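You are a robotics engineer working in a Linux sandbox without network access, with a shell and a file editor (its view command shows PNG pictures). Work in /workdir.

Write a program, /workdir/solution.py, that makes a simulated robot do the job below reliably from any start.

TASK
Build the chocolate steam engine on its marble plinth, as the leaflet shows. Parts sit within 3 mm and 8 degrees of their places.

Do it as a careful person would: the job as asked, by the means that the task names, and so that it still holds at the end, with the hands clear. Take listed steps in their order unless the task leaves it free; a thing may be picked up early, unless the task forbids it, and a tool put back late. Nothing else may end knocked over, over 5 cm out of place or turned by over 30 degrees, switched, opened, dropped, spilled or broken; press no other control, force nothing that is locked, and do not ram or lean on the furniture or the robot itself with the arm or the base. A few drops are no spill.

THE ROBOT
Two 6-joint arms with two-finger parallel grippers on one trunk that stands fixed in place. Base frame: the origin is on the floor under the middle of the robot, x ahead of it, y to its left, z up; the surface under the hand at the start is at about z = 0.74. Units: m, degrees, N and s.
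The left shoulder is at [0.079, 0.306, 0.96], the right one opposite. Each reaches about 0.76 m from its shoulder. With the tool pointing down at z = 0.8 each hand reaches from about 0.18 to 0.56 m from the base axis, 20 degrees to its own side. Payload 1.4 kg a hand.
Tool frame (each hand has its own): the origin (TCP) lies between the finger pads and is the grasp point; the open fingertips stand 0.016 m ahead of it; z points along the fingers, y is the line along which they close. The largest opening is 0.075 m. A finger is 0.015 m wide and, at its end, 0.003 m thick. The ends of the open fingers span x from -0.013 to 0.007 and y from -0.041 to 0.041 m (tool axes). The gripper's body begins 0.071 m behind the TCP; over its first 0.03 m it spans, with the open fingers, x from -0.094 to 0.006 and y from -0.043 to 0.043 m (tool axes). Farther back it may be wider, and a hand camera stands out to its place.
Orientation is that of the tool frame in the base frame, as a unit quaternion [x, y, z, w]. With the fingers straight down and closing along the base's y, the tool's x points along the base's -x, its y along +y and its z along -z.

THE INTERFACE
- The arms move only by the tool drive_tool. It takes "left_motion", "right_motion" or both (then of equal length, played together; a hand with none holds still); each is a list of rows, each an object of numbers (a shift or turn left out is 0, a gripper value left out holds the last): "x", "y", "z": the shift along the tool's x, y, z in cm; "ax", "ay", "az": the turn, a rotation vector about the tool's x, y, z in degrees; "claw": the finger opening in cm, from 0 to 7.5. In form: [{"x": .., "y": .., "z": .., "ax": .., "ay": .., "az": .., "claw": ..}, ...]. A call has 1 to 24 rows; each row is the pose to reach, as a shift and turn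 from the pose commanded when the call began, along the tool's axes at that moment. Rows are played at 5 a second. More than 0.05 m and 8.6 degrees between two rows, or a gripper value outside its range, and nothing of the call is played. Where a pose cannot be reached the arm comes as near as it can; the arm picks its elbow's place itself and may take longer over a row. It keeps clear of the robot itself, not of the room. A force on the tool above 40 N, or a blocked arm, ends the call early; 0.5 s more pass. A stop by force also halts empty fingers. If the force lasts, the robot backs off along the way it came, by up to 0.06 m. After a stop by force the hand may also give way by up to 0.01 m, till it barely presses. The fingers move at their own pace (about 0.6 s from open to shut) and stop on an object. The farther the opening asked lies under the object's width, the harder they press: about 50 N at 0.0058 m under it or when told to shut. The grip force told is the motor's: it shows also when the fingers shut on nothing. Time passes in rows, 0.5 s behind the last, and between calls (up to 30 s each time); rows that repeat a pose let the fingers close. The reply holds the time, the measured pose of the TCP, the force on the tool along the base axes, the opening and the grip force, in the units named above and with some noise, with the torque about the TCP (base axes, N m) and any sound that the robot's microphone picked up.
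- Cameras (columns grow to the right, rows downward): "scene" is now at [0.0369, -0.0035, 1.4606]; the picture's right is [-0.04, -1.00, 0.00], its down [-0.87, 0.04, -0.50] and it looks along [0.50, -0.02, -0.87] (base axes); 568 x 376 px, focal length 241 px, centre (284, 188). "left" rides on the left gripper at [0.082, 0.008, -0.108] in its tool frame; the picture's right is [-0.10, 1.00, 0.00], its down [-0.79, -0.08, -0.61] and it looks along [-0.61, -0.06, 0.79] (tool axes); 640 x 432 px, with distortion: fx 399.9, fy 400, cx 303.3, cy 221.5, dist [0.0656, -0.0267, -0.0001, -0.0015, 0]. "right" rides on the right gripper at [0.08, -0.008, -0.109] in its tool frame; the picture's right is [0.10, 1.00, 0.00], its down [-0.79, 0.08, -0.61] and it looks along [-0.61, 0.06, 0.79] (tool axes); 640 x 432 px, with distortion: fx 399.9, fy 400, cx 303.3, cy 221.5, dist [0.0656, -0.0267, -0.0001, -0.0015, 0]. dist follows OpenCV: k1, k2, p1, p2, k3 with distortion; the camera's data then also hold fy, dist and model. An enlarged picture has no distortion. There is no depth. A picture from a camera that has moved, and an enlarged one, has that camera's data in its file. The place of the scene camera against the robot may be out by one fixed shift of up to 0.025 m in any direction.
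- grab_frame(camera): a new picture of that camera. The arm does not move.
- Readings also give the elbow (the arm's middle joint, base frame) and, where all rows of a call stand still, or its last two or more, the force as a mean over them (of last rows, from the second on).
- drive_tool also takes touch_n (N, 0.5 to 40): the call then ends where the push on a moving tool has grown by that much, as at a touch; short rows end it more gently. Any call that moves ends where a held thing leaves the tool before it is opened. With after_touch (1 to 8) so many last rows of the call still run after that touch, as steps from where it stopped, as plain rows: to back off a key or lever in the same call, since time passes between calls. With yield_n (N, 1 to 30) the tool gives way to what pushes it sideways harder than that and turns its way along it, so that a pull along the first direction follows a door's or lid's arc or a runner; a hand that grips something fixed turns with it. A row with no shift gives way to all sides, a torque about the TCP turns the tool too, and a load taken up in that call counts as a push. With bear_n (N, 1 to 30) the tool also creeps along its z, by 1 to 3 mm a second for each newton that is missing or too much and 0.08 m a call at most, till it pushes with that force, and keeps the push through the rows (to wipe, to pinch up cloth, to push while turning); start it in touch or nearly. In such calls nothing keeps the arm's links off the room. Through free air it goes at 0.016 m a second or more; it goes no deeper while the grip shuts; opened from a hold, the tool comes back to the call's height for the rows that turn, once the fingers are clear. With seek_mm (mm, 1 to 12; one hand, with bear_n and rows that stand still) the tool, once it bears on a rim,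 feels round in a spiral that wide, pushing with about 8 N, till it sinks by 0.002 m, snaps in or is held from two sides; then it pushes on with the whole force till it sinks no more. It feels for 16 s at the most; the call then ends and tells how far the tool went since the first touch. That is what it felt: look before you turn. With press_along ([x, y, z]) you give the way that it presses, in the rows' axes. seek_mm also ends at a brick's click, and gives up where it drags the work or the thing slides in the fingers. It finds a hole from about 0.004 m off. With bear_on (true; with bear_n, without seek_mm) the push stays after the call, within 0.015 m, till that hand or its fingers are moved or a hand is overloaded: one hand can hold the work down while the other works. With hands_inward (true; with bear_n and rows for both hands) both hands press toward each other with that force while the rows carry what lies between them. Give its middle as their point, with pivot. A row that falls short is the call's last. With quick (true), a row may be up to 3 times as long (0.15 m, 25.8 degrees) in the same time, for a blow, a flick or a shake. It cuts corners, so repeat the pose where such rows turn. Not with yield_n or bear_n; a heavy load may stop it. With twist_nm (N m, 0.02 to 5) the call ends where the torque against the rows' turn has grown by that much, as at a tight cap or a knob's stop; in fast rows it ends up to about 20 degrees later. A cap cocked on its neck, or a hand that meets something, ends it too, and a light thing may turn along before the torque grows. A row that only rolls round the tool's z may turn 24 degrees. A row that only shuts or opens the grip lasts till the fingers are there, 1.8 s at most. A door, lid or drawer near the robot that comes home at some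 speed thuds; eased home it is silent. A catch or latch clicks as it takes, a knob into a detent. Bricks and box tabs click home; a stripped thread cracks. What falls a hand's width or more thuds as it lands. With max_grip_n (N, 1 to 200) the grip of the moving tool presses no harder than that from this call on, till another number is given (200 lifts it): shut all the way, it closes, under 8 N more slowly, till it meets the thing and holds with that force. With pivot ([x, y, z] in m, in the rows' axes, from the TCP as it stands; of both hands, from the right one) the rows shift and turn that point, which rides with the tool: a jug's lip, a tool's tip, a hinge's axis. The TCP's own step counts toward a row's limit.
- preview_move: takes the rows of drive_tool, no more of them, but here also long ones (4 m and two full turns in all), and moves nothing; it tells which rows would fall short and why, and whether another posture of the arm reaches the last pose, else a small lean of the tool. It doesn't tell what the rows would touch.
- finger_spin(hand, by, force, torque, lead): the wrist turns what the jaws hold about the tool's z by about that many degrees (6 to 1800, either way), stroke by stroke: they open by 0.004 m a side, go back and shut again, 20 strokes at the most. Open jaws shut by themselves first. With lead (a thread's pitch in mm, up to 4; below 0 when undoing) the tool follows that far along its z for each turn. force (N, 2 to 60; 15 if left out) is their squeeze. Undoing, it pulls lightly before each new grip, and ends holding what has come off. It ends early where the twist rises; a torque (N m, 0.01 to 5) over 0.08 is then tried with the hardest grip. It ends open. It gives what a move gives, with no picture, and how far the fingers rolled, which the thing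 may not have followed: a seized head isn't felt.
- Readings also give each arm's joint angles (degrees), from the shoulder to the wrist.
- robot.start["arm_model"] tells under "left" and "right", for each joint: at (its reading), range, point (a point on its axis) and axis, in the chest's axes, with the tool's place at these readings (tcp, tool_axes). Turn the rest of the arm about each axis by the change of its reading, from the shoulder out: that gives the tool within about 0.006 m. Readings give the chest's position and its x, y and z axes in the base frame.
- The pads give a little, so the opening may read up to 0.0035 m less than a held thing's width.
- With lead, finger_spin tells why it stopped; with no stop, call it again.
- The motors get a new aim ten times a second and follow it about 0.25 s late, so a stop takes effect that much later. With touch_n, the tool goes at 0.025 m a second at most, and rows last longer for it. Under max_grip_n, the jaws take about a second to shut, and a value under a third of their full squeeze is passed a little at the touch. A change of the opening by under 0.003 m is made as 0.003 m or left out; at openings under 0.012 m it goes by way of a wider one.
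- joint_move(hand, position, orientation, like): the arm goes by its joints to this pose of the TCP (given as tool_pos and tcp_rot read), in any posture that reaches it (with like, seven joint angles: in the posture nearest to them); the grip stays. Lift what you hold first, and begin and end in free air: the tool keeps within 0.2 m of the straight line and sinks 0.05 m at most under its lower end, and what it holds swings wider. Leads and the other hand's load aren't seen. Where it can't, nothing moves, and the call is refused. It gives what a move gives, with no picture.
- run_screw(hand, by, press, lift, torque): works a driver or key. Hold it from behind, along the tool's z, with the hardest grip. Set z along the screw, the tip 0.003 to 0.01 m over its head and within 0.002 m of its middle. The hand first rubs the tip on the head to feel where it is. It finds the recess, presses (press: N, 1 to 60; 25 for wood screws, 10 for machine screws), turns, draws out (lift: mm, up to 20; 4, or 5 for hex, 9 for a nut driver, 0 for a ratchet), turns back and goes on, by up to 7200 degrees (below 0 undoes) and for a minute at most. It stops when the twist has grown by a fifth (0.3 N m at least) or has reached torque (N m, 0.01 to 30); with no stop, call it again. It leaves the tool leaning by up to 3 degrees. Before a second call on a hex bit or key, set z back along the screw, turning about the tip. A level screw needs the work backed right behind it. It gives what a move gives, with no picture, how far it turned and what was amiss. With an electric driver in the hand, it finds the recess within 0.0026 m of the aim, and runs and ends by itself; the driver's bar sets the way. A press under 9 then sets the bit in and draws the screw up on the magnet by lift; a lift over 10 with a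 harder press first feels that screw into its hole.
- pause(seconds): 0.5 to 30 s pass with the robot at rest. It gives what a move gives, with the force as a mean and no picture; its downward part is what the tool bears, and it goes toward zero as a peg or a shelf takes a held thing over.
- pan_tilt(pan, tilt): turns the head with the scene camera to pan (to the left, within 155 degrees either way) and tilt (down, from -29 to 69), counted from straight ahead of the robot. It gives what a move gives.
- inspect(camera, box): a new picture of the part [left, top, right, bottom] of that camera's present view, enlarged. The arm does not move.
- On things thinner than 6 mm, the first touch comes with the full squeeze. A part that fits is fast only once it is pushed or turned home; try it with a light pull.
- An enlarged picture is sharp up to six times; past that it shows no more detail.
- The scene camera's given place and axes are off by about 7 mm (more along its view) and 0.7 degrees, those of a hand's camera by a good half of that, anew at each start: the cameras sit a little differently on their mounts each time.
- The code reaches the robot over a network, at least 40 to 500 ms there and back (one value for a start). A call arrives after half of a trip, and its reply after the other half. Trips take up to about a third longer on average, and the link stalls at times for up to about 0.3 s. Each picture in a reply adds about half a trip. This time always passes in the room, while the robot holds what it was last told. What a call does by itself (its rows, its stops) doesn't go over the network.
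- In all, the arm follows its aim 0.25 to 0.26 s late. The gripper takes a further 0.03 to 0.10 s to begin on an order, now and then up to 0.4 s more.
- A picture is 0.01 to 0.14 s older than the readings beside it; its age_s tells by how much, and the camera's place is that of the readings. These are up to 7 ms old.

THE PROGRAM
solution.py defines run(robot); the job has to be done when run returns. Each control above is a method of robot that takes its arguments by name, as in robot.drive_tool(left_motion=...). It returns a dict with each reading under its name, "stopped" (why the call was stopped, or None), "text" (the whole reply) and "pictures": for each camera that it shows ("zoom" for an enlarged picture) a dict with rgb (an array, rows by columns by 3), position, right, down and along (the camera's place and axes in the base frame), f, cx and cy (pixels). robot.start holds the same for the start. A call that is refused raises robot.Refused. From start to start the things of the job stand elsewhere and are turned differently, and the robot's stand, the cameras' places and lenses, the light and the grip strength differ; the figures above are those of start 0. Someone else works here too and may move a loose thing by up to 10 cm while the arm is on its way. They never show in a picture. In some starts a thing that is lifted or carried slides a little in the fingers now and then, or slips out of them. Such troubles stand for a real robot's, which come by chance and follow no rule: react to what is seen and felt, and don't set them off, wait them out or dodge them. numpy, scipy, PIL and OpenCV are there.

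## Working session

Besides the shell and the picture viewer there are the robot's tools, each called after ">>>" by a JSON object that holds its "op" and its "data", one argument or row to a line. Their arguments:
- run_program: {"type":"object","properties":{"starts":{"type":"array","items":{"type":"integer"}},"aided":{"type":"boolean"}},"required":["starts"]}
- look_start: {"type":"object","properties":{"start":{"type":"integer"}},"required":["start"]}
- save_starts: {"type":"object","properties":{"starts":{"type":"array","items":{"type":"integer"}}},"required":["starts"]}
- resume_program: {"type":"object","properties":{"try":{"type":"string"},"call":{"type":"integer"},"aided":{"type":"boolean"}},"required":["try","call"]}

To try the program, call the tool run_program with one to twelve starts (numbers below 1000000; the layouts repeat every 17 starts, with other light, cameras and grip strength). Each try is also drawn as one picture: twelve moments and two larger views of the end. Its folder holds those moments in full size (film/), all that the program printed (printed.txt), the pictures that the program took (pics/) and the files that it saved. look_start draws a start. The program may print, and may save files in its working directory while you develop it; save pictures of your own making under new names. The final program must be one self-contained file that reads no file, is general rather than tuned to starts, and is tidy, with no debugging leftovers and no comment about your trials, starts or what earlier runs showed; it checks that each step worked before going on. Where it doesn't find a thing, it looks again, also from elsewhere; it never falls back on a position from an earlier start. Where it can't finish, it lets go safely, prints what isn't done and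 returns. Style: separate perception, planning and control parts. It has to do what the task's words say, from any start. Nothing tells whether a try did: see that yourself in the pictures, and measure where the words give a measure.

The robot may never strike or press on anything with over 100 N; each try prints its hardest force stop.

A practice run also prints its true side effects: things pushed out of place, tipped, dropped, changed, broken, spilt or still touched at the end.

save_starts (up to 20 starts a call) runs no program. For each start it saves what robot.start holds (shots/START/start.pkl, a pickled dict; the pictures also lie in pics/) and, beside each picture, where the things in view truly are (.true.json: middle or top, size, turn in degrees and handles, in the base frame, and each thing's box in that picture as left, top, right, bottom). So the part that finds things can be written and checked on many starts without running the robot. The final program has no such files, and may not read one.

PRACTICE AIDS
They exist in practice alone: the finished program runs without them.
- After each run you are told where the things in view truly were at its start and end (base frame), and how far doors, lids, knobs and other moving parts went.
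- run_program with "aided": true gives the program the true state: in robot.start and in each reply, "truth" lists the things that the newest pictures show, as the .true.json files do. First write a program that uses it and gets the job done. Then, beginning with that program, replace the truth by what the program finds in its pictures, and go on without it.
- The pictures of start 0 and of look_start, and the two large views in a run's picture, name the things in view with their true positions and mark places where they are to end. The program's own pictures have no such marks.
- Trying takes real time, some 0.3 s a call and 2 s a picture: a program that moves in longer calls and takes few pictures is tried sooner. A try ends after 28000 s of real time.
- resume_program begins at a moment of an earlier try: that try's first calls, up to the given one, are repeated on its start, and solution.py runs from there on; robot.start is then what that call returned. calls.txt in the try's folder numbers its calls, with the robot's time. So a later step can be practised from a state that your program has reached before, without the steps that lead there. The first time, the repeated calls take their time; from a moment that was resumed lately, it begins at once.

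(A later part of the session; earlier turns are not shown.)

```bash
cd /workdir && grep -n "PLAN truffle" runs/030_start25/log.txt | head; awk -F'[][]' '$2+0>=850 && $2+0<=975' runs/030_start25/log.txt | cut -c1-150 | head -120
```

```text
502:[ 830] PLAN truffle (531,91,746) 0^ yaw-0 -> l cost 2.7/1 w20 seat12 (473,226,854) 0v yaw-140 from (531,91,771) 0v yaw-120 2s
515:[ 852] PLAN truffle in hand -> l cost 1.9/0 w17 seat11 (471,203,852) 2v yaw130 0s
541:[ 893] PLAN truffle (501,-31,745) 1^ yaw-0 -> l cost 3.1/1 w20 seat12 (474,228,853) 15v yaw-125 from (499,-31,770) 15v yaw30 1s
553:[ 914] PLAN truffle in hand -> l cost 3.6/0 w19 seat12 (474,227,853) 13v yaw-125 0s
[ 852] look152 d=0.8mm 0.2deg sup 0.85  held 0.73/82 [-0.4 -0.2 0.7 -1. -2. 0.]
[ 852] PLAN truffle in hand -> l cost 1.9/0 w17 seat11 (471,203,852) 2v yaw130 0s
[ 853] travel l q=[-17 42 66 73 0 33] miss [1.2 -0.3 0.1] 0.3
[ 856] look153 d=1.4mm 0.3deg sup 0.83 foot:0.31/110 held 0.80/81 [0.1 0. 0.1 -0.7 -0.4 -0.]
[ 857] line miss [0.5 1.5 1.3] 0.4 F=[0. -0. 1.]
[ 858] settle True n=1 to [-0.1 -0.3 0.8] 0.2
[ 861] look154 d=0.2mm 0.1deg sup 0.87 foot:0.50/76 held 0.74/81 [0.4 -0.8 -0.6 3.6 2.6 0.1]
[ 862] settle True n=1 to [0.4 0.2 0.4] 0.2
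[ 865] look155 d=1.3mm 0.1deg sup 0.90 foot:0.55/78 held 0.75/71 [-0. 0.2 -0.1 0.6 0.2 0.]
[ 867] settle True n=2 to [-0.3 0.4 0.4] 0.3
[ 870] look156 d=0.2mm 0.0deg sup 0.89 foot:0.50/76 held 0.74/80 [0. -0. 0. -0. 0.1 0.]
[ 871] line miss [-0.9 0.5 -1.4] 0.3 F=[0. 0. 0.]
[ 874] look157 d=0.2mm 0.0deg sup 0.88 foot:0.47/80 held 0.71/62 [-0.1 0. -0. -0.2 -0.2 -0.]
[ 874] LOWERED True [1.1 -0.6 1.2] 0.5
[ 877] line miss [-0.2 0.4 0.4] 0.2 F=[-4. 1. -1.]
[ 880] look158 d=0.6mm 0.2deg sup 0.88 foot:0.41/101 
[ 880] verdict truffle 0.4764424994675211 (0.71, 79) [0. 0.1 0.] 0
[ 881] travel l q=[-10 32 74 73 0 -71] miss [2.2 0.5 -0.5] 0.2
[ 884] look159 d=0.6mm 0.2deg sup 0.90  
[ 884] verdict truffle 0.0 (0.59, 68) False False
[ 886] travel l q=[-19 28 79 71 0 100] miss [1.1 1.3 1.] 0.2
[ 889] look160 d=1.5mm 0.3deg sup 0.91  
[ 889] verdict truffle 0.0 (0.44, 62) False False
[ 890] travel l q=[-13 38 63 77 0 -14] miss [-0.7 -1. 0.7] 0.3
[ 893] look161 d=1.8mm 0.3deg sup 0.94  
[ 893] verdict truffle 0.6601786678772125 (0.8, 52) [0.5 0.5 0.] 0
[ 893] SEATED True truffle [0.5 0.5 0.] 0.2
[ 893] PLAN truffle (501,-31,745) 1^ yaw-0 -> l cost 3.1/1 w20 seat12 (474,228,853) 15v yaw-125 from (499,-31,770) 15v yaw30 1s
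[ 895] travel l q=[-48 63 50 62 13 103] miss [-1.9 1.5 -1.3] 0.5
[ 898] look162 d=1.4mm 0.1deg sup 0.98  
[ 898] identified truffle [-1. 0.6 0.7] 1.6 views 1
[ 899] line miss [0.3 -0.2 0.9] 0.3 F=[0. 1. -0.]
[ 902] look163 d=1.0mm 0.1deg sup 0.98  
[ 903] line miss [-0.1 -1.2 0.2] 0.5 F=[-0. -1. 1.]
[ 904] settle True n=1 to [0.2 0. -0.4] 0.3
[ 907] look164 d=0.2mm 0.0deg sup 0.98  
[ 910] CLOSE gap 18.2 F 3.3 moved [-0.9 -1.9 2.2]
[ 911] line miss [-0.1 -0.6 -0.3] 0.1 F=[1. -1. -1.]
[ 914] look165 d=0.6mm 0.0deg sup 0.98  held 0.84/82 [-0.2 -0.2 -1.1 0.7 0.2 0.2]
[ 914] PLAN truffle in hand -> l cost 3.6/0 w19 seat12 (474,227,853) 13v yaw-125 0s
[ 916] travel l q=[-1 43 67 77 -11 -55] miss [0.7 0.8 -0.4] 0.3
[ 919] look166 d=1.6mm 0.1deg sup 0.87 truf:0.52/94 held 0.89/83 [-0. 0.1 0. 0.2 0.3 0.1]
[ 919] NARROW [2. 0. 0.] 30 6
[ 920] line miss [0.2 0.6 -0.3] 0.2 F=[-1. 0. 0.]
[ 923] look167 d=0.9mm 0.1deg sup 0.85 foot:0.52/51 held 0.90/83 [-0. 0. 0. 0. 0.3 0.]
[ 924] line miss [-0.1 0.2 0.2] 0.2 F=[-0. -0. 0.]
[ 925] line miss [0.4 -0.4 0.8] 0.1 F=[-1. 0. 1.]
[ 926] line miss [-1.1 0.1 -0.3] 0.2 F=[-1. 0. 0.]
[ 927] line miss [0.8 -0.8 2.1] 0.1 F=[-1. 1. -1.]
[ 928] line miss [-0.8 0.2 -0.4] 0.4 F=[1. 1. 0.]
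[ 929] line miss [-0.4 0.2 0.4] 0.1 F=[0. -0. 0.]
[ 930] settle True n=1 to [-0.5 0. 0.9] 0.2
[ 933] look168 d=0.7mm 0.1deg sup 0.86 foot:0.45/65 held 0.87/82 [0. -0.1 -0.1 -0.4 -0.1 -0.1]
[ 934] line miss [0.1 0.6 1.2] 0.2 F=[1. -1. 0.]
[ 937] look169 d=0.5mm 0.2deg sup 0.84 foot:0.46/62 truf:0.54/129 held 0.72/82 [-0.1 0.1 -0.1 0. 0.2 0.]
[ 937] LOWERED True [-0.5 -0.5 -1.5] 0.3
[ 940] line miss [-1. 0.8 -0.4] 0.1 F=[2. 1. -0.]
[ 943] look170 d=0.9mm 0.1deg sup 0.85 foot:0.45/84 truf:0.45/96 
[ 943] verdict truffle 0.20412420981337318 (0.57, 75) [-0.9 -1.3 -0.] 0
[ 944] travel l q=[-15 34 71 74 0 56] miss [0.4 0.2 -0.] 0.1
[ 947] look171 d=1.3mm 0.1deg sup 0.83 truf:0.42/68 
[ 947] verdict truffle 0.0 (0.5, 60) False False
[ 948] travel l q=[-11 37 65 77 0 0] miss [0.4 -0.5 0.8] 0.2
[ 951] look172 d=1.2mm 0.3deg sup 0.93 truf:0.51/50 
[ 951] verdict truffle 0.0 (0.5, 49) False False
[ 952] travel l q=[-16 27 81 71 0 100] miss [-0.7 0.4 0.5] 0.2
[ 955] look173 d=1.2mm 0.1deg sup 0.87 truf:0.36/62 
[ 955] verdict truffle 0.0 (0.52, 61) False False
[ 955] SEATED True truffle [-0.4 -0.8 -0.2] 0.1
[ 955] PLAN roof (480,371,746) 3^ yaw-2 -> l cost 0.8/0 w48 seat13 (431,216,877) 0v yaw-95 from (479,370,763) 3v yaw-92 0s
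[ 957] travel l q=[17 39 93 46 -3 -71] miss [1.3 -0.2 1.4] 0.1
[ 960] look174 d=1.1mm 0.5deg sup 0.91  
[ 960] identified roof [2. 5. -5.5] 2.1 views 1
[ 960] PLAN roof (482,376,741) 2^ yaw-1 -> l cost 0.9/0 w48 seat13 (432,219,886) 0v yaw-95 from (482,378,766) 2v yaw-91 0s
[ 961] travel l q=[18 41 89 50 -2 -71] miss [-0.1 -0.4 -0.8] 0.3
[ 964] look175 d=0.3mm 0.1deg sup 0.97  
[ 965] line miss [-0.7 0.4 -0.5] 0.5 F=[-1. -0. 0.]
[ 968] look176 d=0.7mm 0.1deg sup 0.95  
[ 969] line miss [-0.1 0.6 -0.6] 0.2 F=[-0. -1. 1.]
[ 972] look177 d=0.7mm 0.1deg sup 0.95  
[ 975] CLOSE gap 47.0 F 13.6 moved [-0.5 0.5 0.8]
```

```bash
cd /workdir && awk -F'[][]' '$2+0>=828 && $2+0<=853' runs/030_start25/log.txt | cut -c1-150; for d in runs/02[6789]_* runs/030*; do echo -n "$(basename $d): "; grep -A40 -E "PLAN truffle \(|SLIDE truffle" $d/log.txt | grep CLOSE | awk '$4<22 || $5<22' | sed -E 's/.*gap ([0-9.]+) F ([0-9.]+).*/\1\/\2/' | tr '\n' ' '; echo; done
```

```text
[ 830] look148 d=0.6mm 0.1deg sup 0.96  
[ 830] SEATED True sand dome [-0.4 -0.2 0.] 0.1
[ 830] PLAN truffle (531,91,746) 0^ yaw-0 -> l cost 2.7/1 w20 seat12 (473,226,854) 0v yaw-140 from (531,91,771) 0v yaw-120 2s
[ 831] travel l q=[-20 61 49 68 -1 -80] miss [2.2 -0.5 0.3] 0.1
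[ 834] look149 d=1.7mm 0.3deg sup 0.86  
[ 834] identified truffle [-0.2 0.8 0.] 1.1 views 1
[ 835] line miss [-1.3 -0.7 -1.7] 0.5 F=[-1. 1. 1.]
[ 838] look150 d=0.3mm 0.1deg sup 0.83 bunk:0.52/51 
[ 839] line miss [1.4 0.6 0.8] 0.1 F=[-1. 1. 0.]
[ 840] settle True n=1 to [-0.6 -0.3 -0.1] 0.3
[ 843] look151 d=0.4mm 0.1deg sup 0.83 plin:0.54/213 
[ 845] settle True n=2 to [0.5 -0.8 0.2] 0.2
[ 848] CLOSE gap 15.7 F 5.9 moved [-0.1 1.6 2.1]
[ 849] line miss [-1.4 -0.6 -0.9] 0.2 F=[4. -1. -0.]
[ 852] look152 d=0.8mm 0.2deg sup 0.85  held 0.73/82 [-0.4 -0.2 0.7 -1. -2. 0.]
[ 852] PLAN truffle in hand -> l cost 1.9/0 w17 seat11 (471,203,852) 2v yaw130 0s
[ 853] travel l q=[-17 42 66 73 0 33] miss [1.2 -0.3 0.1] 0.3
026_start37: 
027_start37: 
028_start18: 17.8/2.8 18.5/1.8 
028_start21: 18.0/4.7 18.0/5.7 18.5/3.0 
028_start40: 18.5/2.9 18.2/2.7 18.2/3.1 
028_start43: 17.3/5.5 18.6/2.4 18.2/4.9 
028_start45: 17.8/5.0 17.8/5.5 
028_start46: 18.3/3.6 18.1/4.8 
028_start54: 16.5/4.4 18.5/2.9 18.5/3.3 
028_start56: 
029_start19: 19.2/1.7 17.9/4.2 18.2/1.5 
029_start24: 16.6/5.2 17.6/1.7 17.8/4.1 18.2/3.1 
029_start25: 18.7/2.6 18.2/3.1 
029_start34: 17.9/4.5 18.5/3.0 
029_start47: 18.7/1.9 17.8/5.2 18.3/5.3 
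029_start49: 16.2/6.3 18.0/5.8 
029_start50: 17.7/6.9 18.0/5.7 
029_start73: 
030_start19: 18.6/2.6 18.2/2.2 15.7/5.1 16.0/6.7 
030_start24: 16.2/5.3 17.8/1.9 19.5/2.5 18.2/3.2 
030_start25: 15.7/5.9 18.2/3.3 
030_start31: 18.5/3.1 17.0/4.8 18.5/2.7 
030_start32: 17.5/6.1 18.8/2.2 16.7/4.9 17.3/3.2 18.1/4.5 17.7/6.4 
030_start33: 18.5/1.6 18.1/3.1 
030_start34: 18.2/4.5 17.9/3.9 18.5/2.7 
030_start73: 18.1/2.8 15.4/4.9 16.5/5.6 17.9/3.1 18.6/1.3 17.4/2.6 18.2/1.8 grep: runs/026_start37/log.txt: No such file or directory
grep: runs/027_start37/log.txt: No such file or directory
```

```bash
cd /workdir && awk -F'[][]' '$2+0>=745 && $2+0<=770' runs/030_start73/log.txt | cut -c1-150; ls runs/030_start25 | grep -v -E "look|state"; sed -n '848,853p' runs/030_start25/calls.txt | cut -c1-300
```

```text
[ 745] travel r q=[-15 63 49 65 -15 -102] miss [-0.3 1.2 0.8] 0.3
[ 748] look135 d=1.2mm 0.8deg sup 0.95  
[ 748] identified truffle [-0.6 -0.3 0.4] 1.8 views 1
[ 749] line miss [-1.1 -0.4 -1.] 0.5 F=[-1. 0. 0.]
[ 752] look136 d=0.6mm 0.6deg sup 0.96  
[ 753] line miss [1.6 0.3 0.] 0.3 F=[4. -1. -0.]
[ 756] settle True n=3 to [-0.6 -0.4 -0.4] 0.3
[ 759] look137 d=0.2mm 0.0deg sup 0.90  
[ 762] CLOSE gap 15.4 F 4.9 moved [-0.8 0.7 0.3]
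[ 764] TROUBLE the fingers have not closed squarely on the truffle
[ 765] line miss [-0.5 0.4 -2.2] 0.1 F=[1. -0. -1.]
[ 766] travel r q=[-38 -30 90 80 0 0] miss [-0. 0.3 -1.1] 0.6
calls.txt
film
film.png
log.txt
pics
printed.txt
solution.py
848 1155.5 s pause
849 1157.5 s drive_tool
850 1158.6 s pause
851 1158.6 s inspect
852 1158.8 s inspect
853 1165.5 s drive_tool
```

```bash
cd /workdir && cp solution.py tmp/solution_dbg_030.py && cat > solution.py <<'E'
def run(robot):
    def go(claw,n,**k):
        r=robot.drive_tool(left_motion=[{"claw":claw}]*n,**k); return r
    def rd(r): return f'{r["left_finger_gap"]*1e3:.1f}/{r["left_grasp_force"]}'
    for claw,force in ((1.85,2),(1.8,2),(1.8,4),(1.75,2),(1.75,1),(1.75,4),(1.7,2)):
        out=f'{claw} {force}:'
        for k in range(5):
            r=go(claw,2,max_grip_n=force); a=rd(r); t=r['t']
            r=robot.pause(seconds=0.5); b=rd(r)
            r=robot.pause(seconds=1.0); out+=f'  {a} {b} {rd(r)} |'
            go(3.0-0.1*k,4)
        print(out)
E
```

```text
(no output)
```

>>> {"op": "resume_program", "data": {
  "try": "030_start25",
  "call": 845
}}

```text
start 25: the program ran to its end; ended at 1351 s after 140 calls; force stops 0; side effects: loco coal1 broken; picture: runs/031_start25/film.png
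truly, at the start (base frame, m): marble track plinth middle [0.376, 0.22, 0.774], turned -4.0 degrees; chocolate wheelset middle [0.63, 0.294, 0.757], turned -79.0 degrees; chocolate wheelset middle [0.616, 0.449, 0.763], turned -149.0 degrees; chocolate wheelset middle [0.41, 0.507, 0.757], turned -132.0 degrees; chocolate footplate middle [0.595, 0.638, 0.754], turned 74.0 degrees; chocolate boiler middle [0.712, 0.552, 0.774], turned 70.0 degrees; chocolate funnel middle [0.327, 0.071, 0.758], turned -144.0 degrees; steam dome middle [0.511, 0.044, 0.757], turned -34.0 degrees; sand dome middle [0.661, 0.271, 0.748], turned -131.0 degrees; chocolate lamp middle [0.651, -0.051, 0.756], turned 62.0 degrees; chocolate cab middle [0.578, 0.206, 0.768], turned -74.0 degrees; cab roof middle [0.463, 0.373, 0.749], turned 0.0 degrees; coal bunker middle [0.519, -0.308, 0.752], turned 135.0 degrees; coal truffle middle [0.485, -0.028, 0.758], turned 25.0 degrees; coal truffle middle [0.514, 0.092, 0.758], turned -179.0 degrees; parts board middle [0.599, 0.492, 0.745], turned -87.0 degrees
truly, at the end (base frame, m): marble track plinth middle [0.376, 0.22, 0.774], turned -4.0 degrees; chocolate wheelset middle [0.319, 0.224, 0.782], turned 176.0 degrees; chocolate wheelset middle [0.368, 0.22, 0.782], turned 175.0 degrees; chocolate wheelset middle [0.431, 0.215, 0.782], turned 175.0 degrees; chocolate footplate middle [0.373, 0.221, 0.81], turned -5.0 degrees; chocolate boiler middle [0.343, 0.223, 0.838], turned -5.0 degrees; chocolate funnel middle [0.311, 0.227, 0.876], turned -119.0 degrees; steam dome middle [0.34, 0.223, 0.869], turned -128.0 degrees; sand dome middle [0.369, 0.22, 0.866], turned -78.0 degrees; chocolate lamp middle [0.284, 0.228, 0.82], turned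 15.0 degrees; chocolate cab middle [0.415, 0.217, 0.838], turned -5.0 degrees; cab roof middle [0.463, 0.373, 0.749], turned 0.0 degrees; coal bunker middle [0.455, 0.214, 0.822], turned -5.0 degrees; coal truffle middle [0.485, -0.028, 0.758], turned 25.0 degrees; coal truffle middle [0.514, 0.092, 0.758], turned -180.0 degrees; parts board middle [0.592, -0.026, 0.743], turned -92.0 degrees
1.85 2:  17.6/7.0 17.6/7.7 17.6/7.4 |  17.8/6.5 17.8/5.8 17.8/5.7 |  18.2/0.1 18.2/0.0 18.2/0.2 |  18.2/0.0 18.2/0.1 18.2/0.0 |  17.3/0.1 17.3/0.0 17.3/0.1 |
1.8 2:  16.3/0.1 16.3/0.1 16.3/0.2 |  17.3/0.0 17.3/0.1 17.3/0.1 |  16.3/0.1 16.3/0.1 16.3/0.1 |  18.2/0.1 18.2/0.0 18.2/0.0 |  17.3/0.1 17.3/0.0 17.3/0.1 |
1.8 4:  16.3/0.0 16.3/0.0 16.3/0.1 |  17.3/0.1 17.3/0.1 17.3/0.1 |  17.3/0.1 17.3/0.0 17.3/0.1 |  16.3/0.1 16.3/0.1 16.3/0.2 |  17.3/0.1 17.3/0.1 17.3/0.0 |
1.75 2:  16.3/0.1 16.3/0.0 16.3/0.1 |  17.3/0.1 17.3/0.1 17.3/0.0 |  16.3/0.1 16.3/0.1 16.3/0.0 |  18.2/0.0 18.2/0.0 18.2/0.1 |  15.4/0.1 15.4/0.1 15.4/0.1 |
1.75 1:  16.3/0.0 16.3/0.1 16.3/0.0 |  17.4/0.1 17.4/0.0 17.4/0.1 |  16.3/0.0 16.3/0.1 16.3/0.1 |  16.3/0.1 16.3/0.1 16.3/0.1 |  17.4/0.0 17.4/0.0 17.4/0.1 |
1.75 4:  16.3/0.2 16.3/0.0 16.3/0.1 |  17.4/0.0 17.4/0.0 17.4/0.0 |  16.3/0.2 16.3/0.1 16.3/0.2 |  18.4/0.1 18.4/0.0 18.4/0.1 |  17.4/0.0 17.4/0.1 17.4/0.1 |
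1.7 2:  17.4/0.0 17.4/0.1 17.4/0.1 |  15.4/0.0 15.4/0.1 15.4/0.1 |  16.3/0.1 16.3/0.0 16.3/0.0 |  15.4/0.1 15.4/0.1 15.4/0.0 |  17.4/0.1 17.4/0.1 17.4/0.1 |
```

```bash
cd /workdir && ls runs/031_start25 runs/031_start25/film; head -12 runs/031_start25/calls.txt; tail -3 runs/031_start25/calls.txt
```

```text
runs/031_start25:
calls.txt
film
film.png
printed.txt
solution.py

runs/031_start25/film:
00_0s.png
01_42s.png
02_100s.png
03_162s.png
04_232s.png
05_319s.png
06_447s.png
07_615s.png
08_812s.png
09_1023s.png
10_1198s.png
11_1351s.png
1 1.1 s pause
2 1.1 s inspect
3 1.2 s inspect
4 2.5 s pause
5 2.6 s inspect
6 2.7 s inspect
7 5.8 s drive_tool
8 8.7 s drive_tool
9 9.8 s pan_tilt
10 10.9 s pause
11 11.0 s grab_frame
12 11.1 s inspect
983 1348.2 s pause
984 1349.7 s pause
985 1351.1 s drive_tool
```

View /workdir/runs/031_start25/film.png

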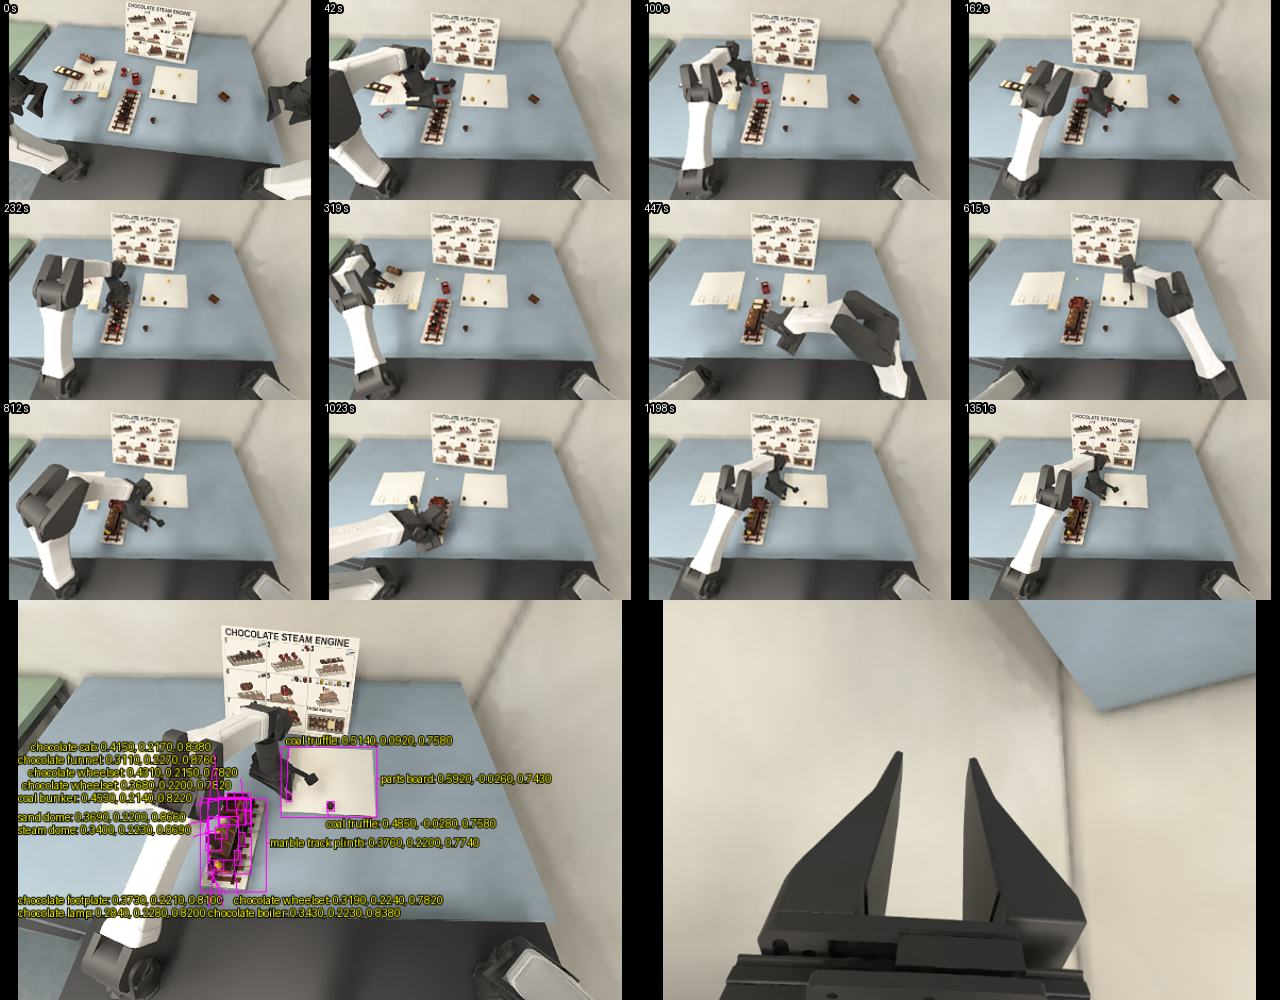

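```bash
cd /workdir && cat > solution.py <<'E'
import cv2, numpy as np
def run(robot):
    def go(claw,n,**k):
        r=robot.drive_tool(left_motion=[{"claw":claw}]*n,**k); return r
    def rd(r): return f'{r["left_finger_gap"]*1e3:.1f}/{r["left_grasp_force"]}'
    pics=[]
    def snap():
        p=robot.inspect(camera='left',box=[160,150,480,366])['pictures']['zoom']['rgb']; pics.append(cv2.resize(p,(320,216))[...,::-1])
    snap()
    for k in range(7):
        r=go(0,2,max_grip_n=1); a=rd(r); t=r['t']
        if k==0: print(r['text'])
        r=robot.pause(seconds=0.5); b=rd(r)
        r=robot.pause(seconds=1.0); print(a,b,rd(r),r['left_tool_pos'],t)
        snap()
        r=go(3.0-0.1*k,4); print('   open',rd(r),r['t'])
    cv2.imwrite('m.png',np.vstack([np.hstack(pics[:4]),np.hstack(pics[4:8])]))
E
```

```text
(no output)
```

>>> {"op": "resume_program", "data": {
  "try": "030_start25",
  "call": 845
}}

```text
start 25: the program ran to its end; ended at 1195 s after 36 calls; force stops 0; side effects: loco coal1 broken; picture: runs/032_start25/film.png
truly, at the start (base frame, m): marble track plinth middle [0.376, 0.22, 0.774], turned -4.0 degrees; chocolate wheelset middle [0.63, 0.294, 0.757], turned -79.0 degrees; chocolate wheelset middle [0.616, 0.449, 0.763], turned -149.0 degrees; chocolate wheelset middle [0.41, 0.507, 0.757], turned -132.0 degrees; chocolate footplate middle [0.595, 0.638, 0.754], turned 74.0 degrees; chocolate boiler middle [0.712, 0.552, 0.774], turned 70.0 degrees; chocolate funnel middle [0.327, 0.071, 0.758], turned -144.0 degrees; steam dome middle [0.511, 0.044, 0.757], turned -34.0 degrees; sand dome middle [0.661, 0.271, 0.748], turned -131.0 degrees; chocolate lamp middle [0.651, -0.051, 0.756], turned 62.0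 degrees; chocolate cab middle [0.578, 0.206, 0.768], turned -74.0 degrees; cab roof middle [0.463, 0.373, 0.749], turned 0.0 degrees; coal bunker middle [0.519, -0.308, 0.752], turned 135.0 degrees; coal truffle middle [0.485, -0.028, 0.758], turned 25.0 degrees; coal truffle middle [0.514, 0.092, 0.758], turned -179.0 degrees; parts board middle [0.599, 0.492, 0.745], turned -87.0 degrees
truly, at the end (base frame, m): marble track plinth middle [0.376, 0.22, 0.774], turned -4.0 degrees; chocolate wheelset middle [0.319, 0.224, 0.782], turned 176.0 degrees; chocolate wheelset middle [0.368, 0.22, 0.782], turned 175.0 degrees; chocolate wheelset middle [0.431, 0.215, 0.782], turned 175.0 degrees; chocolate footplate middle [0.373, 0.221, 0.81], turned -5.0 degrees; chocolate boiler middle [0.343, 0.223, 0.838], turned -5.0 degrees; chocolate funnel middle [0.311, 0.227, 0.876], turned -119.0 degrees; steam dome middle [0.34, 0.223, 0.869], turned -128.0 degrees; sand dome middle [0.369, 0.22, 0.866], turned -78.0 degrees; chocolate lamp middle [0.284, 0.228, 0.82], turned 15.0 degrees; chocolate cab middle [0.415, 0.217, 0.838], turned -5.0 degrees; cab roof middle [0.463, 0.373, 0.749], turned 0.0 degrees; coal bunker middle [0.455, 0.214, 0.822], turned -5.0 degrees; coal truffle middle [0.485, -0.028, 0.758], turned 25.0 degrees; coal truffle middle [0.515, 0.092, 0.758], turned -179.0 degrees; parts board middle [0.592, -0.026, 0.743], turned -92.0 degrees
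t: 1152.8
left_tool_pos: [0.5142, 0.0903, 0.7733]
left_tcp_rot: [-0.498, 0.867, -0.001, -0.002]
left_ft_force: [-0.7, 0.6, 0.4]
left_mean force: [0.48, -0.09, -0.28]
left_wrist_torque: [0.0, -0.01, 0.01]
left_finger_gap: 0.0186
left_grasp_force: 2.9
left_joint angles: [19.7, 65.6, 0.0, 50.8, 63.6, 89.7, 79.5]
left_elbow: [0.3052, 0.212, 1.0689]
right_tool_pos: [0.21, -0.4174, 1.1513]
right_tcp_rot: [0.308, 0.886, -0.114, 0.328]
right_ft_force: [0.4, -1.2, 0.0]
right_mean force: [-0.03, -0.21, 0.14]
right_wrist_torque: [0.01, -0.04, 0.01]
right_finger_gap: 0.0274
right_grasp_force: 0.0
right_joint angles: [-37.9, -30.5, 0.0, 90.3, 79.6, 90.3, 0.4]
right_elbow: [-0.03, -0.2301, 1.1882]
left joints allow a turn about the tool's z of: [40.0, -30.0]
chest position: [-0.0001, -0.0, 0.96]
chest axes: [[1.0, 0.0, 0.0], [0.0, 1.0, 0.0], [0.0, 0.0, 1.0]]
head pan, tilt: [0.1, 55.9]
18.6/2.9 18.6/2.7 18.6/2.5 [0.5142, 0.0903, 0.7733] 1152.8
   open 29.6/0.0 1157.1
16.2/5.5 16.2/5.5 16.2/5.2 [0.5143, 0.0902, 0.7733] 1159.6
   open 29.1/0.1 1164.0
16.6/2.7 16.6/2.3 16.6/2.7 [0.5154, 0.0904, 0.7753] 1165.8
   open 27.7/0.1 1170.1
15.8/4.9 15.8/4.5 15.8/4.8 [0.5148, 0.0906, 0.774] 1172.6
   open 26.9/0.1 1176.9
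17.0/0.8 17.0/0.4 17.0/0.5 [0.5151, 0.0903, 0.7765] 1178.5
   open 25.9/0.0 1182.8
16.3/1.9 16.3/1.9 16.3/2.2 [0.5154, 0.0903, 0.7762] 1184.4
   open 25.4/0.0 1188.8
16.0/3.3 16.0/3.9 16.0/3.6 [0.5161, 0.09, 0.7766] 1190.3
   open 24.0/0.0 1194.8
```

```bash
cd /workdir && cat > solution.py <<'E'
import cv2, numpy as np
def run(robot):
    def go(claw,n,**k):
        r=robot.drive_tool(left_motion=[{"claw":claw}]*n,**k); return r
    def rd(r): return f'{r["left_finger_gap"]*1e3:.1f}/{r["left_grasp_force"]}'
    go(3.0,1,max_grip_n=200)
    print('free air: asked -> got')
    for start in (3.5,3.0,2.7):
        out=''
        for c in (2.35,2.33,2.31,2.29,2.27,2.25,2.23,2.21,2.19):
            go(start,2); r=go(c,2); out+=f' {c*10:.1f}>{rd(r)}'
        print(start,out)
    for c in (2.1,2.05,2.0,1.95,1.9,1.9,1.9,1.85,1.85,1.85,1.85,1.8,1.8,1.8,1.8,1.9,1.9):
        go(2.5,2); r=go(c,2); a=rd(r); r=robot.pause(seconds=1.0); print(c,a,rd(r),r['left_tool_pos'])
E
```

```text
(no output)
```

>>> {"op": "resume_program", "data": {
  "try": "030_start25",
  "call": 845
}}

```text
start 25: the program ran to its end; ended at 1283 s after 106 calls; force stops 0; side effects: loco coal1 broken; picture: runs/033_start25/film.png
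truly, at the start (base frame, m): marble track plinth middle [0.376, 0.22, 0.774], turned -4.0 degrees; chocolate wheelset middle [0.63, 0.294, 0.757], turned -79.0 degrees; chocolate wheelset middle [0.616, 0.449, 0.763], turned -149.0 degrees; chocolate wheelset middle [0.41, 0.507, 0.757], turned -132.0 degrees; chocolate footplate middle [0.595, 0.638, 0.754], turned 74.0 degrees; chocolate boiler middle [0.712, 0.552, 0.774], turned 70.0 degrees; chocolate funnel middle [0.327, 0.071, 0.758], turned -144.0 degrees; steam dome middle [0.511, 0.044, 0.757], turned -34.0 degrees; sand dome middle [0.661, 0.271, 0.748], turned -131.0 degrees; chocolate lamp middle [0.651, -0.051, 0.756], turned 62.0 degrees; chocolate cab middle [0.578, 0.206, 0.768], turned -74.0 degrees; cab roof middle [0.463, 0.373, 0.749], turned 0.0 degrees; coal bunker middle [0.519, -0.308, 0.752], turned 135.0 degrees; coal truffle middle [0.485, -0.028, 0.758], turned 25.0 degrees; coal truffle middle [0.514, 0.092, 0.758], turned -179.0 degrees; parts board middle [0.599, 0.492, 0.745], turned -87.0 degrees
truly, at the end (base frame, m): marble track plinth middle [0.376, 0.22, 0.774], turned -4.0 degrees; chocolate wheelset middle [0.319, 0.224, 0.782], turned 176.0 degrees; chocolate wheelset middle [0.368, 0.22, 0.782], turned 175.0 degrees; chocolate wheelset middle [0.431, 0.215, 0.782], turned 175.0 degrees; chocolate footplate middle [0.373, 0.221, 0.81], turned -5.0 degrees; chocolate boiler middle [0.343, 0.223, 0.838], turned -5.0 degrees; chocolate funnel middle [0.311, 0.227, 0.876], turned -119.0 degrees; steam dome middle [0.34, 0.223, 0.869], turned -128.0 degrees; sand dome middle [0.369, 0.22, 0.866], turned -78.0 degrees; chocolate lamp middle [0.284, 0.228, 0.82], turned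 15.0 degrees; chocolate cab middle [0.415, 0.217, 0.838], turned -5.0 degrees; cab roof middle [0.463, 0.373, 0.749], turned 0.0 degrees; coal bunker middle [0.455, 0.214, 0.822], turned -5.0 degrees; coal truffle middle [0.485, -0.028, 0.758], turned 25.0 degrees; coal truffle middle [0.514, 0.092, 0.758], turned -179.0 degrees; parts board middle [0.592, -0.026, 0.743], turned -92.0 degrees
free air: asked -> got
3.5  23.5>23.0/0.1 23.3>23.0/0.1 23.1>23.0/0.1 22.9>23.0/0.2 22.7>23.0/0.1 22.5>22.1/0.2 22.3>22.1/0.1 22.1>22.1/0.1 21.9>22.1/0.0
3.0  23.5>23.0/0.1 23.3>23.0/0.0 23.1>23.0/0.0 22.9>23.0/0.0 22.7>23.0/0.1 22.5>22.1/0.1 22.3>22.1/0.0 22.1>22.1/0.1 21.9>22.1/0.1
2.7  23.5>23.0/0.0 23.3>23.0/0.0 23.1>23.0/0.1 22.9>23.0/0.2 22.7>23.0/0.0 22.5>22.1/0.0 22.3>22.1/0.1 22.1>22.1/0.0 21.9>22.1/0.1
2.1 21.1/0.2 21.1/0.1 [0.5144, 0.0904, 0.775]
2.05 20.2/0.1 20.2/0.0 [0.5144, 0.0904, 0.775]
2.0 20.2/0.0 20.2/0.0 [0.5144, 0.0904, 0.775]
1.95 19.2/0.9 19.2/0.9 [0.5144, 0.0904, 0.775]
1.9 19.4/0.8 19.4/0.8 [0.5144, 0.0904, 0.775]
1.9 19.0/0.1 19.0/0.0 [0.5144, 0.0904, 0.775]
1.9 19.0/0.1 19.0/0.1 [0.5145, 0.0905, 0.775]
1.85 18.1/0.0 18.1/0.1 [0.5145, 0.0905, 0.775]
1.85 18.1/0.2 18.1/0.0 [0.5145, 0.0905, 0.775]
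1.85 18.1/0.1 18.1/0.1 [0.5145, 0.0905, 0.775]
1.85 18.1/0.1 18.1/0.0 [0.5145, 0.0905, 0.775]
1.8 18.1/0.1 18.1/0.0 [0.5145, 0.0905, 0.775]
1.8 18.1/0.1 18.1/0.1 [0.5145, 0.0905, 0.775]
1.8 18.1/0.0 18.1/0.1 [0.5145, 0.0905, 0.775]
1.8 18.1/0.1 18.1/0.1 [0.5145, 0.0905, 0.775]
1.9 19.0/0.0 19.0/0.0 [0.5145, 0.0905, 0.775]
1.9 19.0/0.1 19.0/0.1 [0.5145, 0.0906, 0.775]
```

View /workdir/runs/032_start25/m.png

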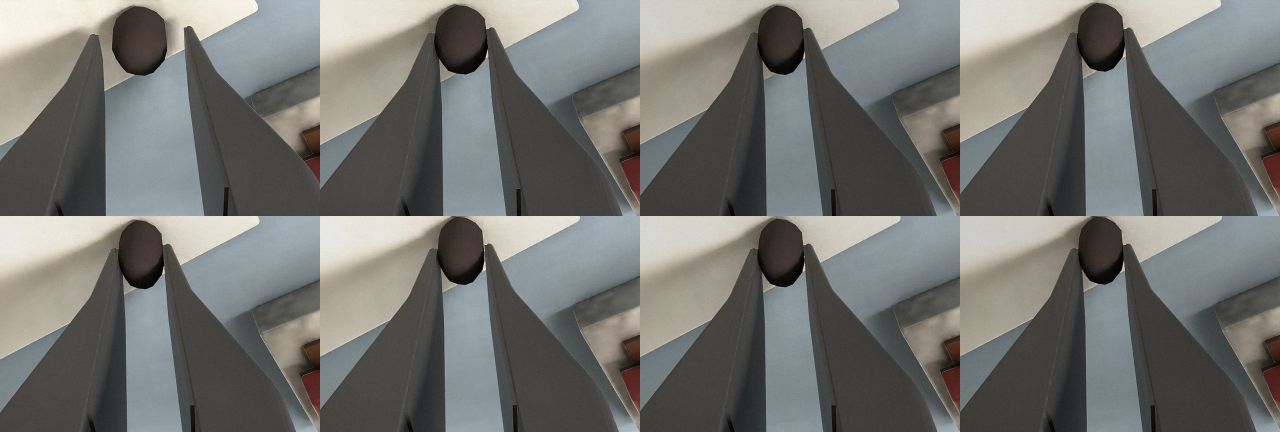

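```bash
cd /workdir && cat > solution.py <<'E'
import cv2, numpy as np
def run(robot):
    for force in (1,2,5,7.9,12):
      for rep in range(2):
        robot.drive_tool(right_motion=[{"claw":7.5}]*2,max_grip_n=200)
        t0=robot.pause(seconds=0.5)['t']
        r=robot.drive_tool(right_motion=[{"claw":0,"z":0.1*(1-2*rep)}],max_grip_n=force)
        out=f'{force}: {r["t"]-t0:.1f} {r["right_finger_gap"]*1e3:.1f}'
        for k in range(25):
            if r.get("right_finger_gap",1)<0.001: break
            r=robot.inspect(camera='right',box=[0,0,20,20])
            if 'right_finger_gap' not in r: r=robot.pause(seconds=0.5)
            out+=f' | {r["t"]-t0:.1f} {r["right_finger_gap"]*1e3:.1f}'
        print(out)
E
```

```text
(no output)
```

>>> {"op": "resume_program", "data": {
  "try": "030_start25",
  "call": 845
}}

```text
start 25: the program ran to its end; ended at 1229 s after 102 calls; force stops 0; side effects: none; picture: runs/034_start25/film.png
truly, at the start (base frame, m): marble track plinth middle [0.376, 0.22, 0.774], turned -4.0 degrees; chocolate wheelset middle [0.63, 0.294, 0.757], turned -79.0 degrees; chocolate wheelset middle [0.616, 0.449, 0.763], turned -149.0 degrees; chocolate wheelset middle [0.41, 0.507, 0.757], turned -132.0 degrees; chocolate footplate middle [0.595, 0.638, 0.754], turned 74.0 degrees; chocolate boiler middle [0.712, 0.552, 0.774], turned 70.0 degrees; chocolate funnel middle [0.327, 0.071, 0.758], turned -144.0 degrees; steam dome middle [0.511, 0.044, 0.757], turned -34.0 degrees; sand dome middle [0.661, 0.271, 0.748], turned -131.0 degrees; chocolate lamp middle [0.651, -0.051, 0.756], turned 62.0 degrees; chocolate cab middle [0.578, 0.206, 0.768], turned -74.0 degrees; cab roof middle [0.463, 0.373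, 0.749], turned 0.0 degrees; coal bunker middle [0.519, -0.308, 0.752], turned 135.0 degrees; coal truffle middle [0.485, -0.028, 0.758], turned 25.0 degrees; coal truffle middle [0.514, 0.092, 0.758], turned -179.0 degrees; parts board middle [0.599, 0.492, 0.745], turned -87.0 degrees
truly, at the end (base frame, m): marble track plinth middle [0.376, 0.22, 0.774], turned -4.0 degrees; chocolate wheelset middle [0.319, 0.224, 0.782], turned 176.0 degrees; chocolate wheelset middle [0.368, 0.22, 0.782], turned 175.0 degrees; chocolate wheelset middle [0.431, 0.215, 0.782], turned 175.0 degrees; chocolate footplate middle [0.373, 0.221, 0.81], turned -5.0 degrees; chocolate boiler middle [0.343, 0.223, 0.838], turned -5.0 degrees; chocolate funnel middle [0.311, 0.227, 0.876], turned -119.0 degrees; steam dome middle [0.34, 0.223, 0.869], turned -128.0 degrees; sand dome middle [0.369, 0.22, 0.866], turned -78.0 degrees; chocolate lamp middle [0.284, 0.228, 0.82], turned 15.0 degrees; chocolate cab middle [0.415, 0.217, 0.838], turned -5.0 degrees; cab roof middle [0.463, 0.373, 0.749], turned 0.0 degrees; coal bunker middle [0.455, 0.214, 0.822], turned -5.0 degrees; coal truffle middle [0.485, -0.028, 0.758], turned 25.0 degrees; coal truffle middle [0.514, 0.092, 0.758], turned -179.0 degrees; parts board middle [0.592, -0.026, 0.743], turned -92.0 degrees
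1: 0.8 64.8 | 2.0 48.0 | 3.2 30.1 | 4.4 12.0 | 5.5 0.0
1: 1.4 57.0 | 2.5 39.0 | 3.7 21.9 | 4.9 0.0
2: 1.3 58.7 | 2.4 40.6 | 3.6 22.7 | 4.8 0.0
2: 0.8 65.0 | 2.0 48.2 | 3.2 30.1 | 4.3 12.2 | 5.5 0.3
5: 0.9 63.0 | 2.1 45.0 | 3.2 27.0 | 4.4 8.3 | 5.6 0.2
5: 1.4 55.8 | 2.6 37.8 | 3.8 19.8 | 4.9 0.0
7.9: 0.9 64.8 | 2.0 46.7 | 3.2 28.8 | 4.4 10.9 | 5.6 0.0
7.9: 0.8 64.8 | 2.0 48.0 | 3.2 30.1 | 4.4 12.0 | 5.6 0.0
12: 1.2 59.7 | 2.4 41.8 | 3.6 23.7 | 4.8 0.0
12: 1.2 57.4 | 2.4 40.3 | 3.6 23.2 | 4.8 1.4 | 6.0 0.0
```

```bash
cd /workdir && cat > solution.py <<'E'
import cv2, numpy as np
def run(robot):
    def go(claw,n,**k):
        r=robot.drive_tool(left_motion=[{"claw":claw}]*n,**k); return r
    def rd(r): return f'{r["left_finger_gap"]*1e3:.1f}/{r["left_grasp_force"]}'
    go(3.0,1,max_grip_n=200); go(2.6,2)
    for c in (1.95,1.9,1.85,1.8):
        out=f'{c}:'
        for k in range(8):
            a=rd(go(c+0.305,2)); r=go(c,2); out+=f'  {a}>{rd(r)}'
        print(out)
E
```

```text
(no output)
```

>>> {"op": "resume_program", "data": {
  "try": "030_start25",
  "call": 845
}}

```text
start 25: the program ran to its end; ended at 1217 s after 66 calls; force stops 0; side effects: loco coal1 broken; picture: runs/035_start25/film.png
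truly, at the start (base frame, m): marble track plinth middle [0.376, 0.22, 0.774], turned -4.0 degrees; chocolate wheelset middle [0.63, 0.294, 0.757], turned -79.0 degrees; chocolate wheelset middle [0.616, 0.449, 0.763], turned -149.0 degrees; chocolate wheelset middle [0.41, 0.507, 0.757], turned -132.0 degrees; chocolate footplate middle [0.595, 0.638, 0.754], turned 74.0 degrees; chocolate boiler middle [0.712, 0.552, 0.774], turned 70.0 degrees; chocolate funnel middle [0.327, 0.071, 0.758], turned -144.0 degrees; steam dome middle [0.511, 0.044, 0.757], turned -34.0 degrees; sand dome middle [0.661, 0.271, 0.748], turned -131.0 degrees; chocolate lamp middle [0.651, -0.051, 0.756], turned 62.0 degrees; chocolate cab middle [0.578, 0.206, 0.768], turned -74.0 degrees; cab roof middle [0.463, 0.373, 0.749], turned 0.0 degrees; coal bunker middle [0.519, -0.308, 0.752], turned 135.0 degrees; coal truffle middle [0.485, -0.028, 0.758], turned 25.0 degrees; coal truffle middle [0.514, 0.092, 0.758], turned -179.0 degrees; parts board middle [0.599, 0.492, 0.745], turned -87.0 degrees
truly, at the end (base frame, m): marble track plinth middle [0.376, 0.22, 0.774], turned -4.0 degrees; chocolate wheelset middle [0.319, 0.224, 0.782], turned 176.0 degrees; chocolate wheelset middle [0.368, 0.22, 0.782], turned 175.0 degrees; chocolate wheelset middle [0.431, 0.215, 0.782], turned 175.0 degrees; chocolate footplate middle [0.373, 0.221, 0.81], turned -5.0 degrees; chocolate boiler middle [0.343, 0.223, 0.838], turned -5.0 degrees; chocolate funnel middle [0.311, 0.227, 0.876], turned -119.0 degrees; steam dome middle [0.34, 0.223, 0.869], turned -128.0 degrees; sand dome middle [0.369, 0.22, 0.866], turned -78.0 degrees; chocolate lamp middle [0.284, 0.228, 0.82], turned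 15.0 degrees; chocolate cab middle [0.415, 0.217, 0.838], turned -5.0 degrees; cab roof middle [0.463, 0.373, 0.749], turned 0.0 degrees; coal bunker middle [0.455, 0.214, 0.822], turned -5.0 degrees; coal truffle middle [0.485, -0.028, 0.758], turned 25.0 degrees; coal truffle middle [0.514, 0.092, 0.758], turned -179.0 degrees; parts board middle [0.592, -0.026, 0.743], turned -92.0 degrees
1.95:  23.0/0.1>19.2/0.1  22.2/0.1>19.4/0.4  22.2/0.1>19.4/0.6  22.4/0.2>19.5/0.3  22.6/0.1>19.5/0.6  22.6/0.2>19.5/0.2  22.6/0.1>19.5/0.1  22.6/0.1>19.7/0.0
1.9:  22.7/0.0>18.9/1.0  21.9/0.1>19.0/0.9  22.1/0.0>19.0/0.0  22.1/0.0>19.0/0.0  22.1/0.0>19.0/0.0  22.1/0.1>19.0/0.0  22.1/0.1>19.0/0.0  22.1/0.0>19.0/0.2
1.85:  22.1/0.1>18.1/0.1  21.1/0.1>18.1/0.1  21.1/0.0>18.1/0.0  21.1/0.0>18.1/0.1  21.1/0.1>18.1/0.1  21.1/0.0>18.1/0.1  21.1/0.0>18.1/0.0  21.1/0.0>18.1/0.1
1.8:  21.1/0.1>18.1/0.0  21.1/0.0>18.1/0.0  21.1/0.1>18.1/0.1  21.1/0.2>18.1/0.1  21.1/0.0>18.1/0.1  21.1/0.0>18.1/0.0  21.1/0.0>18.1/0.0  21.1/0.1>18.1/0.0
```

```bash
cd /workdir && cat > solution.py <<'E'
import cv2, numpy as np
def run(robot):
    def go(claw,n,**k):
        r=robot.drive_tool(left_motion=[{"claw":claw}]*n,**k); return r
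    def rd(r): return f'{r["left_finger_gap"]*1e3:.1f}/{r["left_grasp_force"]}'
    pics=[]
    def snap():
        p=robot.inspect(camera='left',box=[250,140,380,228])['pictures']['zoom']['rgb']; pics.append(cv2.resize(p,(260,176))[...,::-1])
    go(3.0,1,max_grip_n=200); go(2.6,2); snap()
    for k in range(14):
        c=1.9 if k<8 else 1.85
        a=rd(go(c+0.32,2)); r=go(c,2); print(a,rd(r),r['t']); snap()
    cv2.imwrite('m.png',np.vstack([np.hstack(pics[i:i+5]) for i in (0,5,10)]))
E
```

```text
(no output)
```

>>> {"op": "resume_program", "data": {
  "try": "030_start25",
  "call": 845
}}

```text
start 25: the program ran to its end; ended at 1183 s after 45 calls; force stops 0; side effects: loco coal1 broken; picture: runs/036_start25/film.png
truly, at the start (base frame, m): marble track plinth middle [0.376, 0.22, 0.774], turned -4.0 degrees; chocolate wheelset middle [0.63, 0.294, 0.757], turned -79.0 degrees; chocolate wheelset middle [0.616, 0.449, 0.763], turned -149.0 degrees; chocolate wheelset middle [0.41, 0.507, 0.757], turned -132.0 degrees; chocolate footplate middle [0.595, 0.638, 0.754], turned 74.0 degrees; chocolate boiler middle [0.712, 0.552, 0.774], turned 70.0 degrees; chocolate funnel middle [0.327, 0.071, 0.758], turned -144.0 degrees; steam dome middle [0.511, 0.044, 0.757], turned -34.0 degrees; sand dome middle [0.661, 0.271, 0.748], turned -131.0 degrees; chocolate lamp middle [0.651, -0.051, 0.756], turned 62.0 degrees; chocolate cab middle [0.578, 0.206, 0.768], turned -74.0 degrees; cab roof middle [0.463, 0.373, 0.749], turned 0.0 degrees; coal bunker middle [0.519, -0.308, 0.752], turned 135.0 degrees; coal truffle middle [0.485, -0.028, 0.758], turned 25.0 degrees; coal truffle middle [0.514, 0.092, 0.758], turned -179.0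 degrees; parts board middle [0.599, 0.492, 0.745], turned -87.0 degrees
truly, at the end (base frame, m): marble track plinth middle [0.376, 0.22, 0.774], turned -4.0 degrees; chocolate wheelset middle [0.319, 0.224, 0.782], turned 176.0 degrees; chocolate wheelset middle [0.368, 0.22, 0.782], turned 175.0 degrees; chocolate wheelset middle [0.431, 0.215, 0.782], turned 175.0 degrees; chocolate footplate middle [0.373, 0.221, 0.81], turned -5.0 degrees; chocolate boiler middle [0.343, 0.223, 0.838], turned -5.0 degrees; chocolate funnel middle [0.311, 0.227, 0.876], turned -119.0 degrees; steam dome middle [0.34, 0.223, 0.869], turned -128.0 degrees; sand dome middle [0.369, 0.22, 0.866], turned -78.0 degrees; chocolate lamp middle [0.284, 0.228, 0.82], turned 15.0 degrees; chocolate cab middle [0.415, 0.217, 0.838], turned -5.0 degrees; cab roof middle [0.463, 0.373, 0.749], turned 0.0 degrees; coal bunker middle [0.455, 0.214, 0.822], turned -5.0 degrees; coal truffle middle [0.485, -0.028, 0.758], turned 25.0 degrees; coal truffle middle [0.514, 0.092, 0.758], turned -179.0 degrees; parts board middle [0.592, -0.026, 0.743], turned -92.0 degrees
22.1/0.1 19.2/0.7 1154.8
22.2/0.1 19.4/1.0 1156.8
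22.2/0.0 19.0/0.0 1159.4
22.1/0.1 19.0/0.2 1161.5
22.1/0.1 19.0/0.2 1163.6
22.1/0.0 19.0/0.1 1165.7
22.1/0.2 19.0/0.0 1167.7
22.1/0.1 19.0/0.1 1169.8
22.1/0.0 18.1/0.0 1171.9
22.1/0.0 18.1/0.1 1174.5
22.1/0.1 18.1/0.0 1176.5
22.1/0.2 18.1/0.1 1179.1
22.1/0.1 18.1/0.0 1181.2
22.1/0.1 18.1/0.1 1183.2
```

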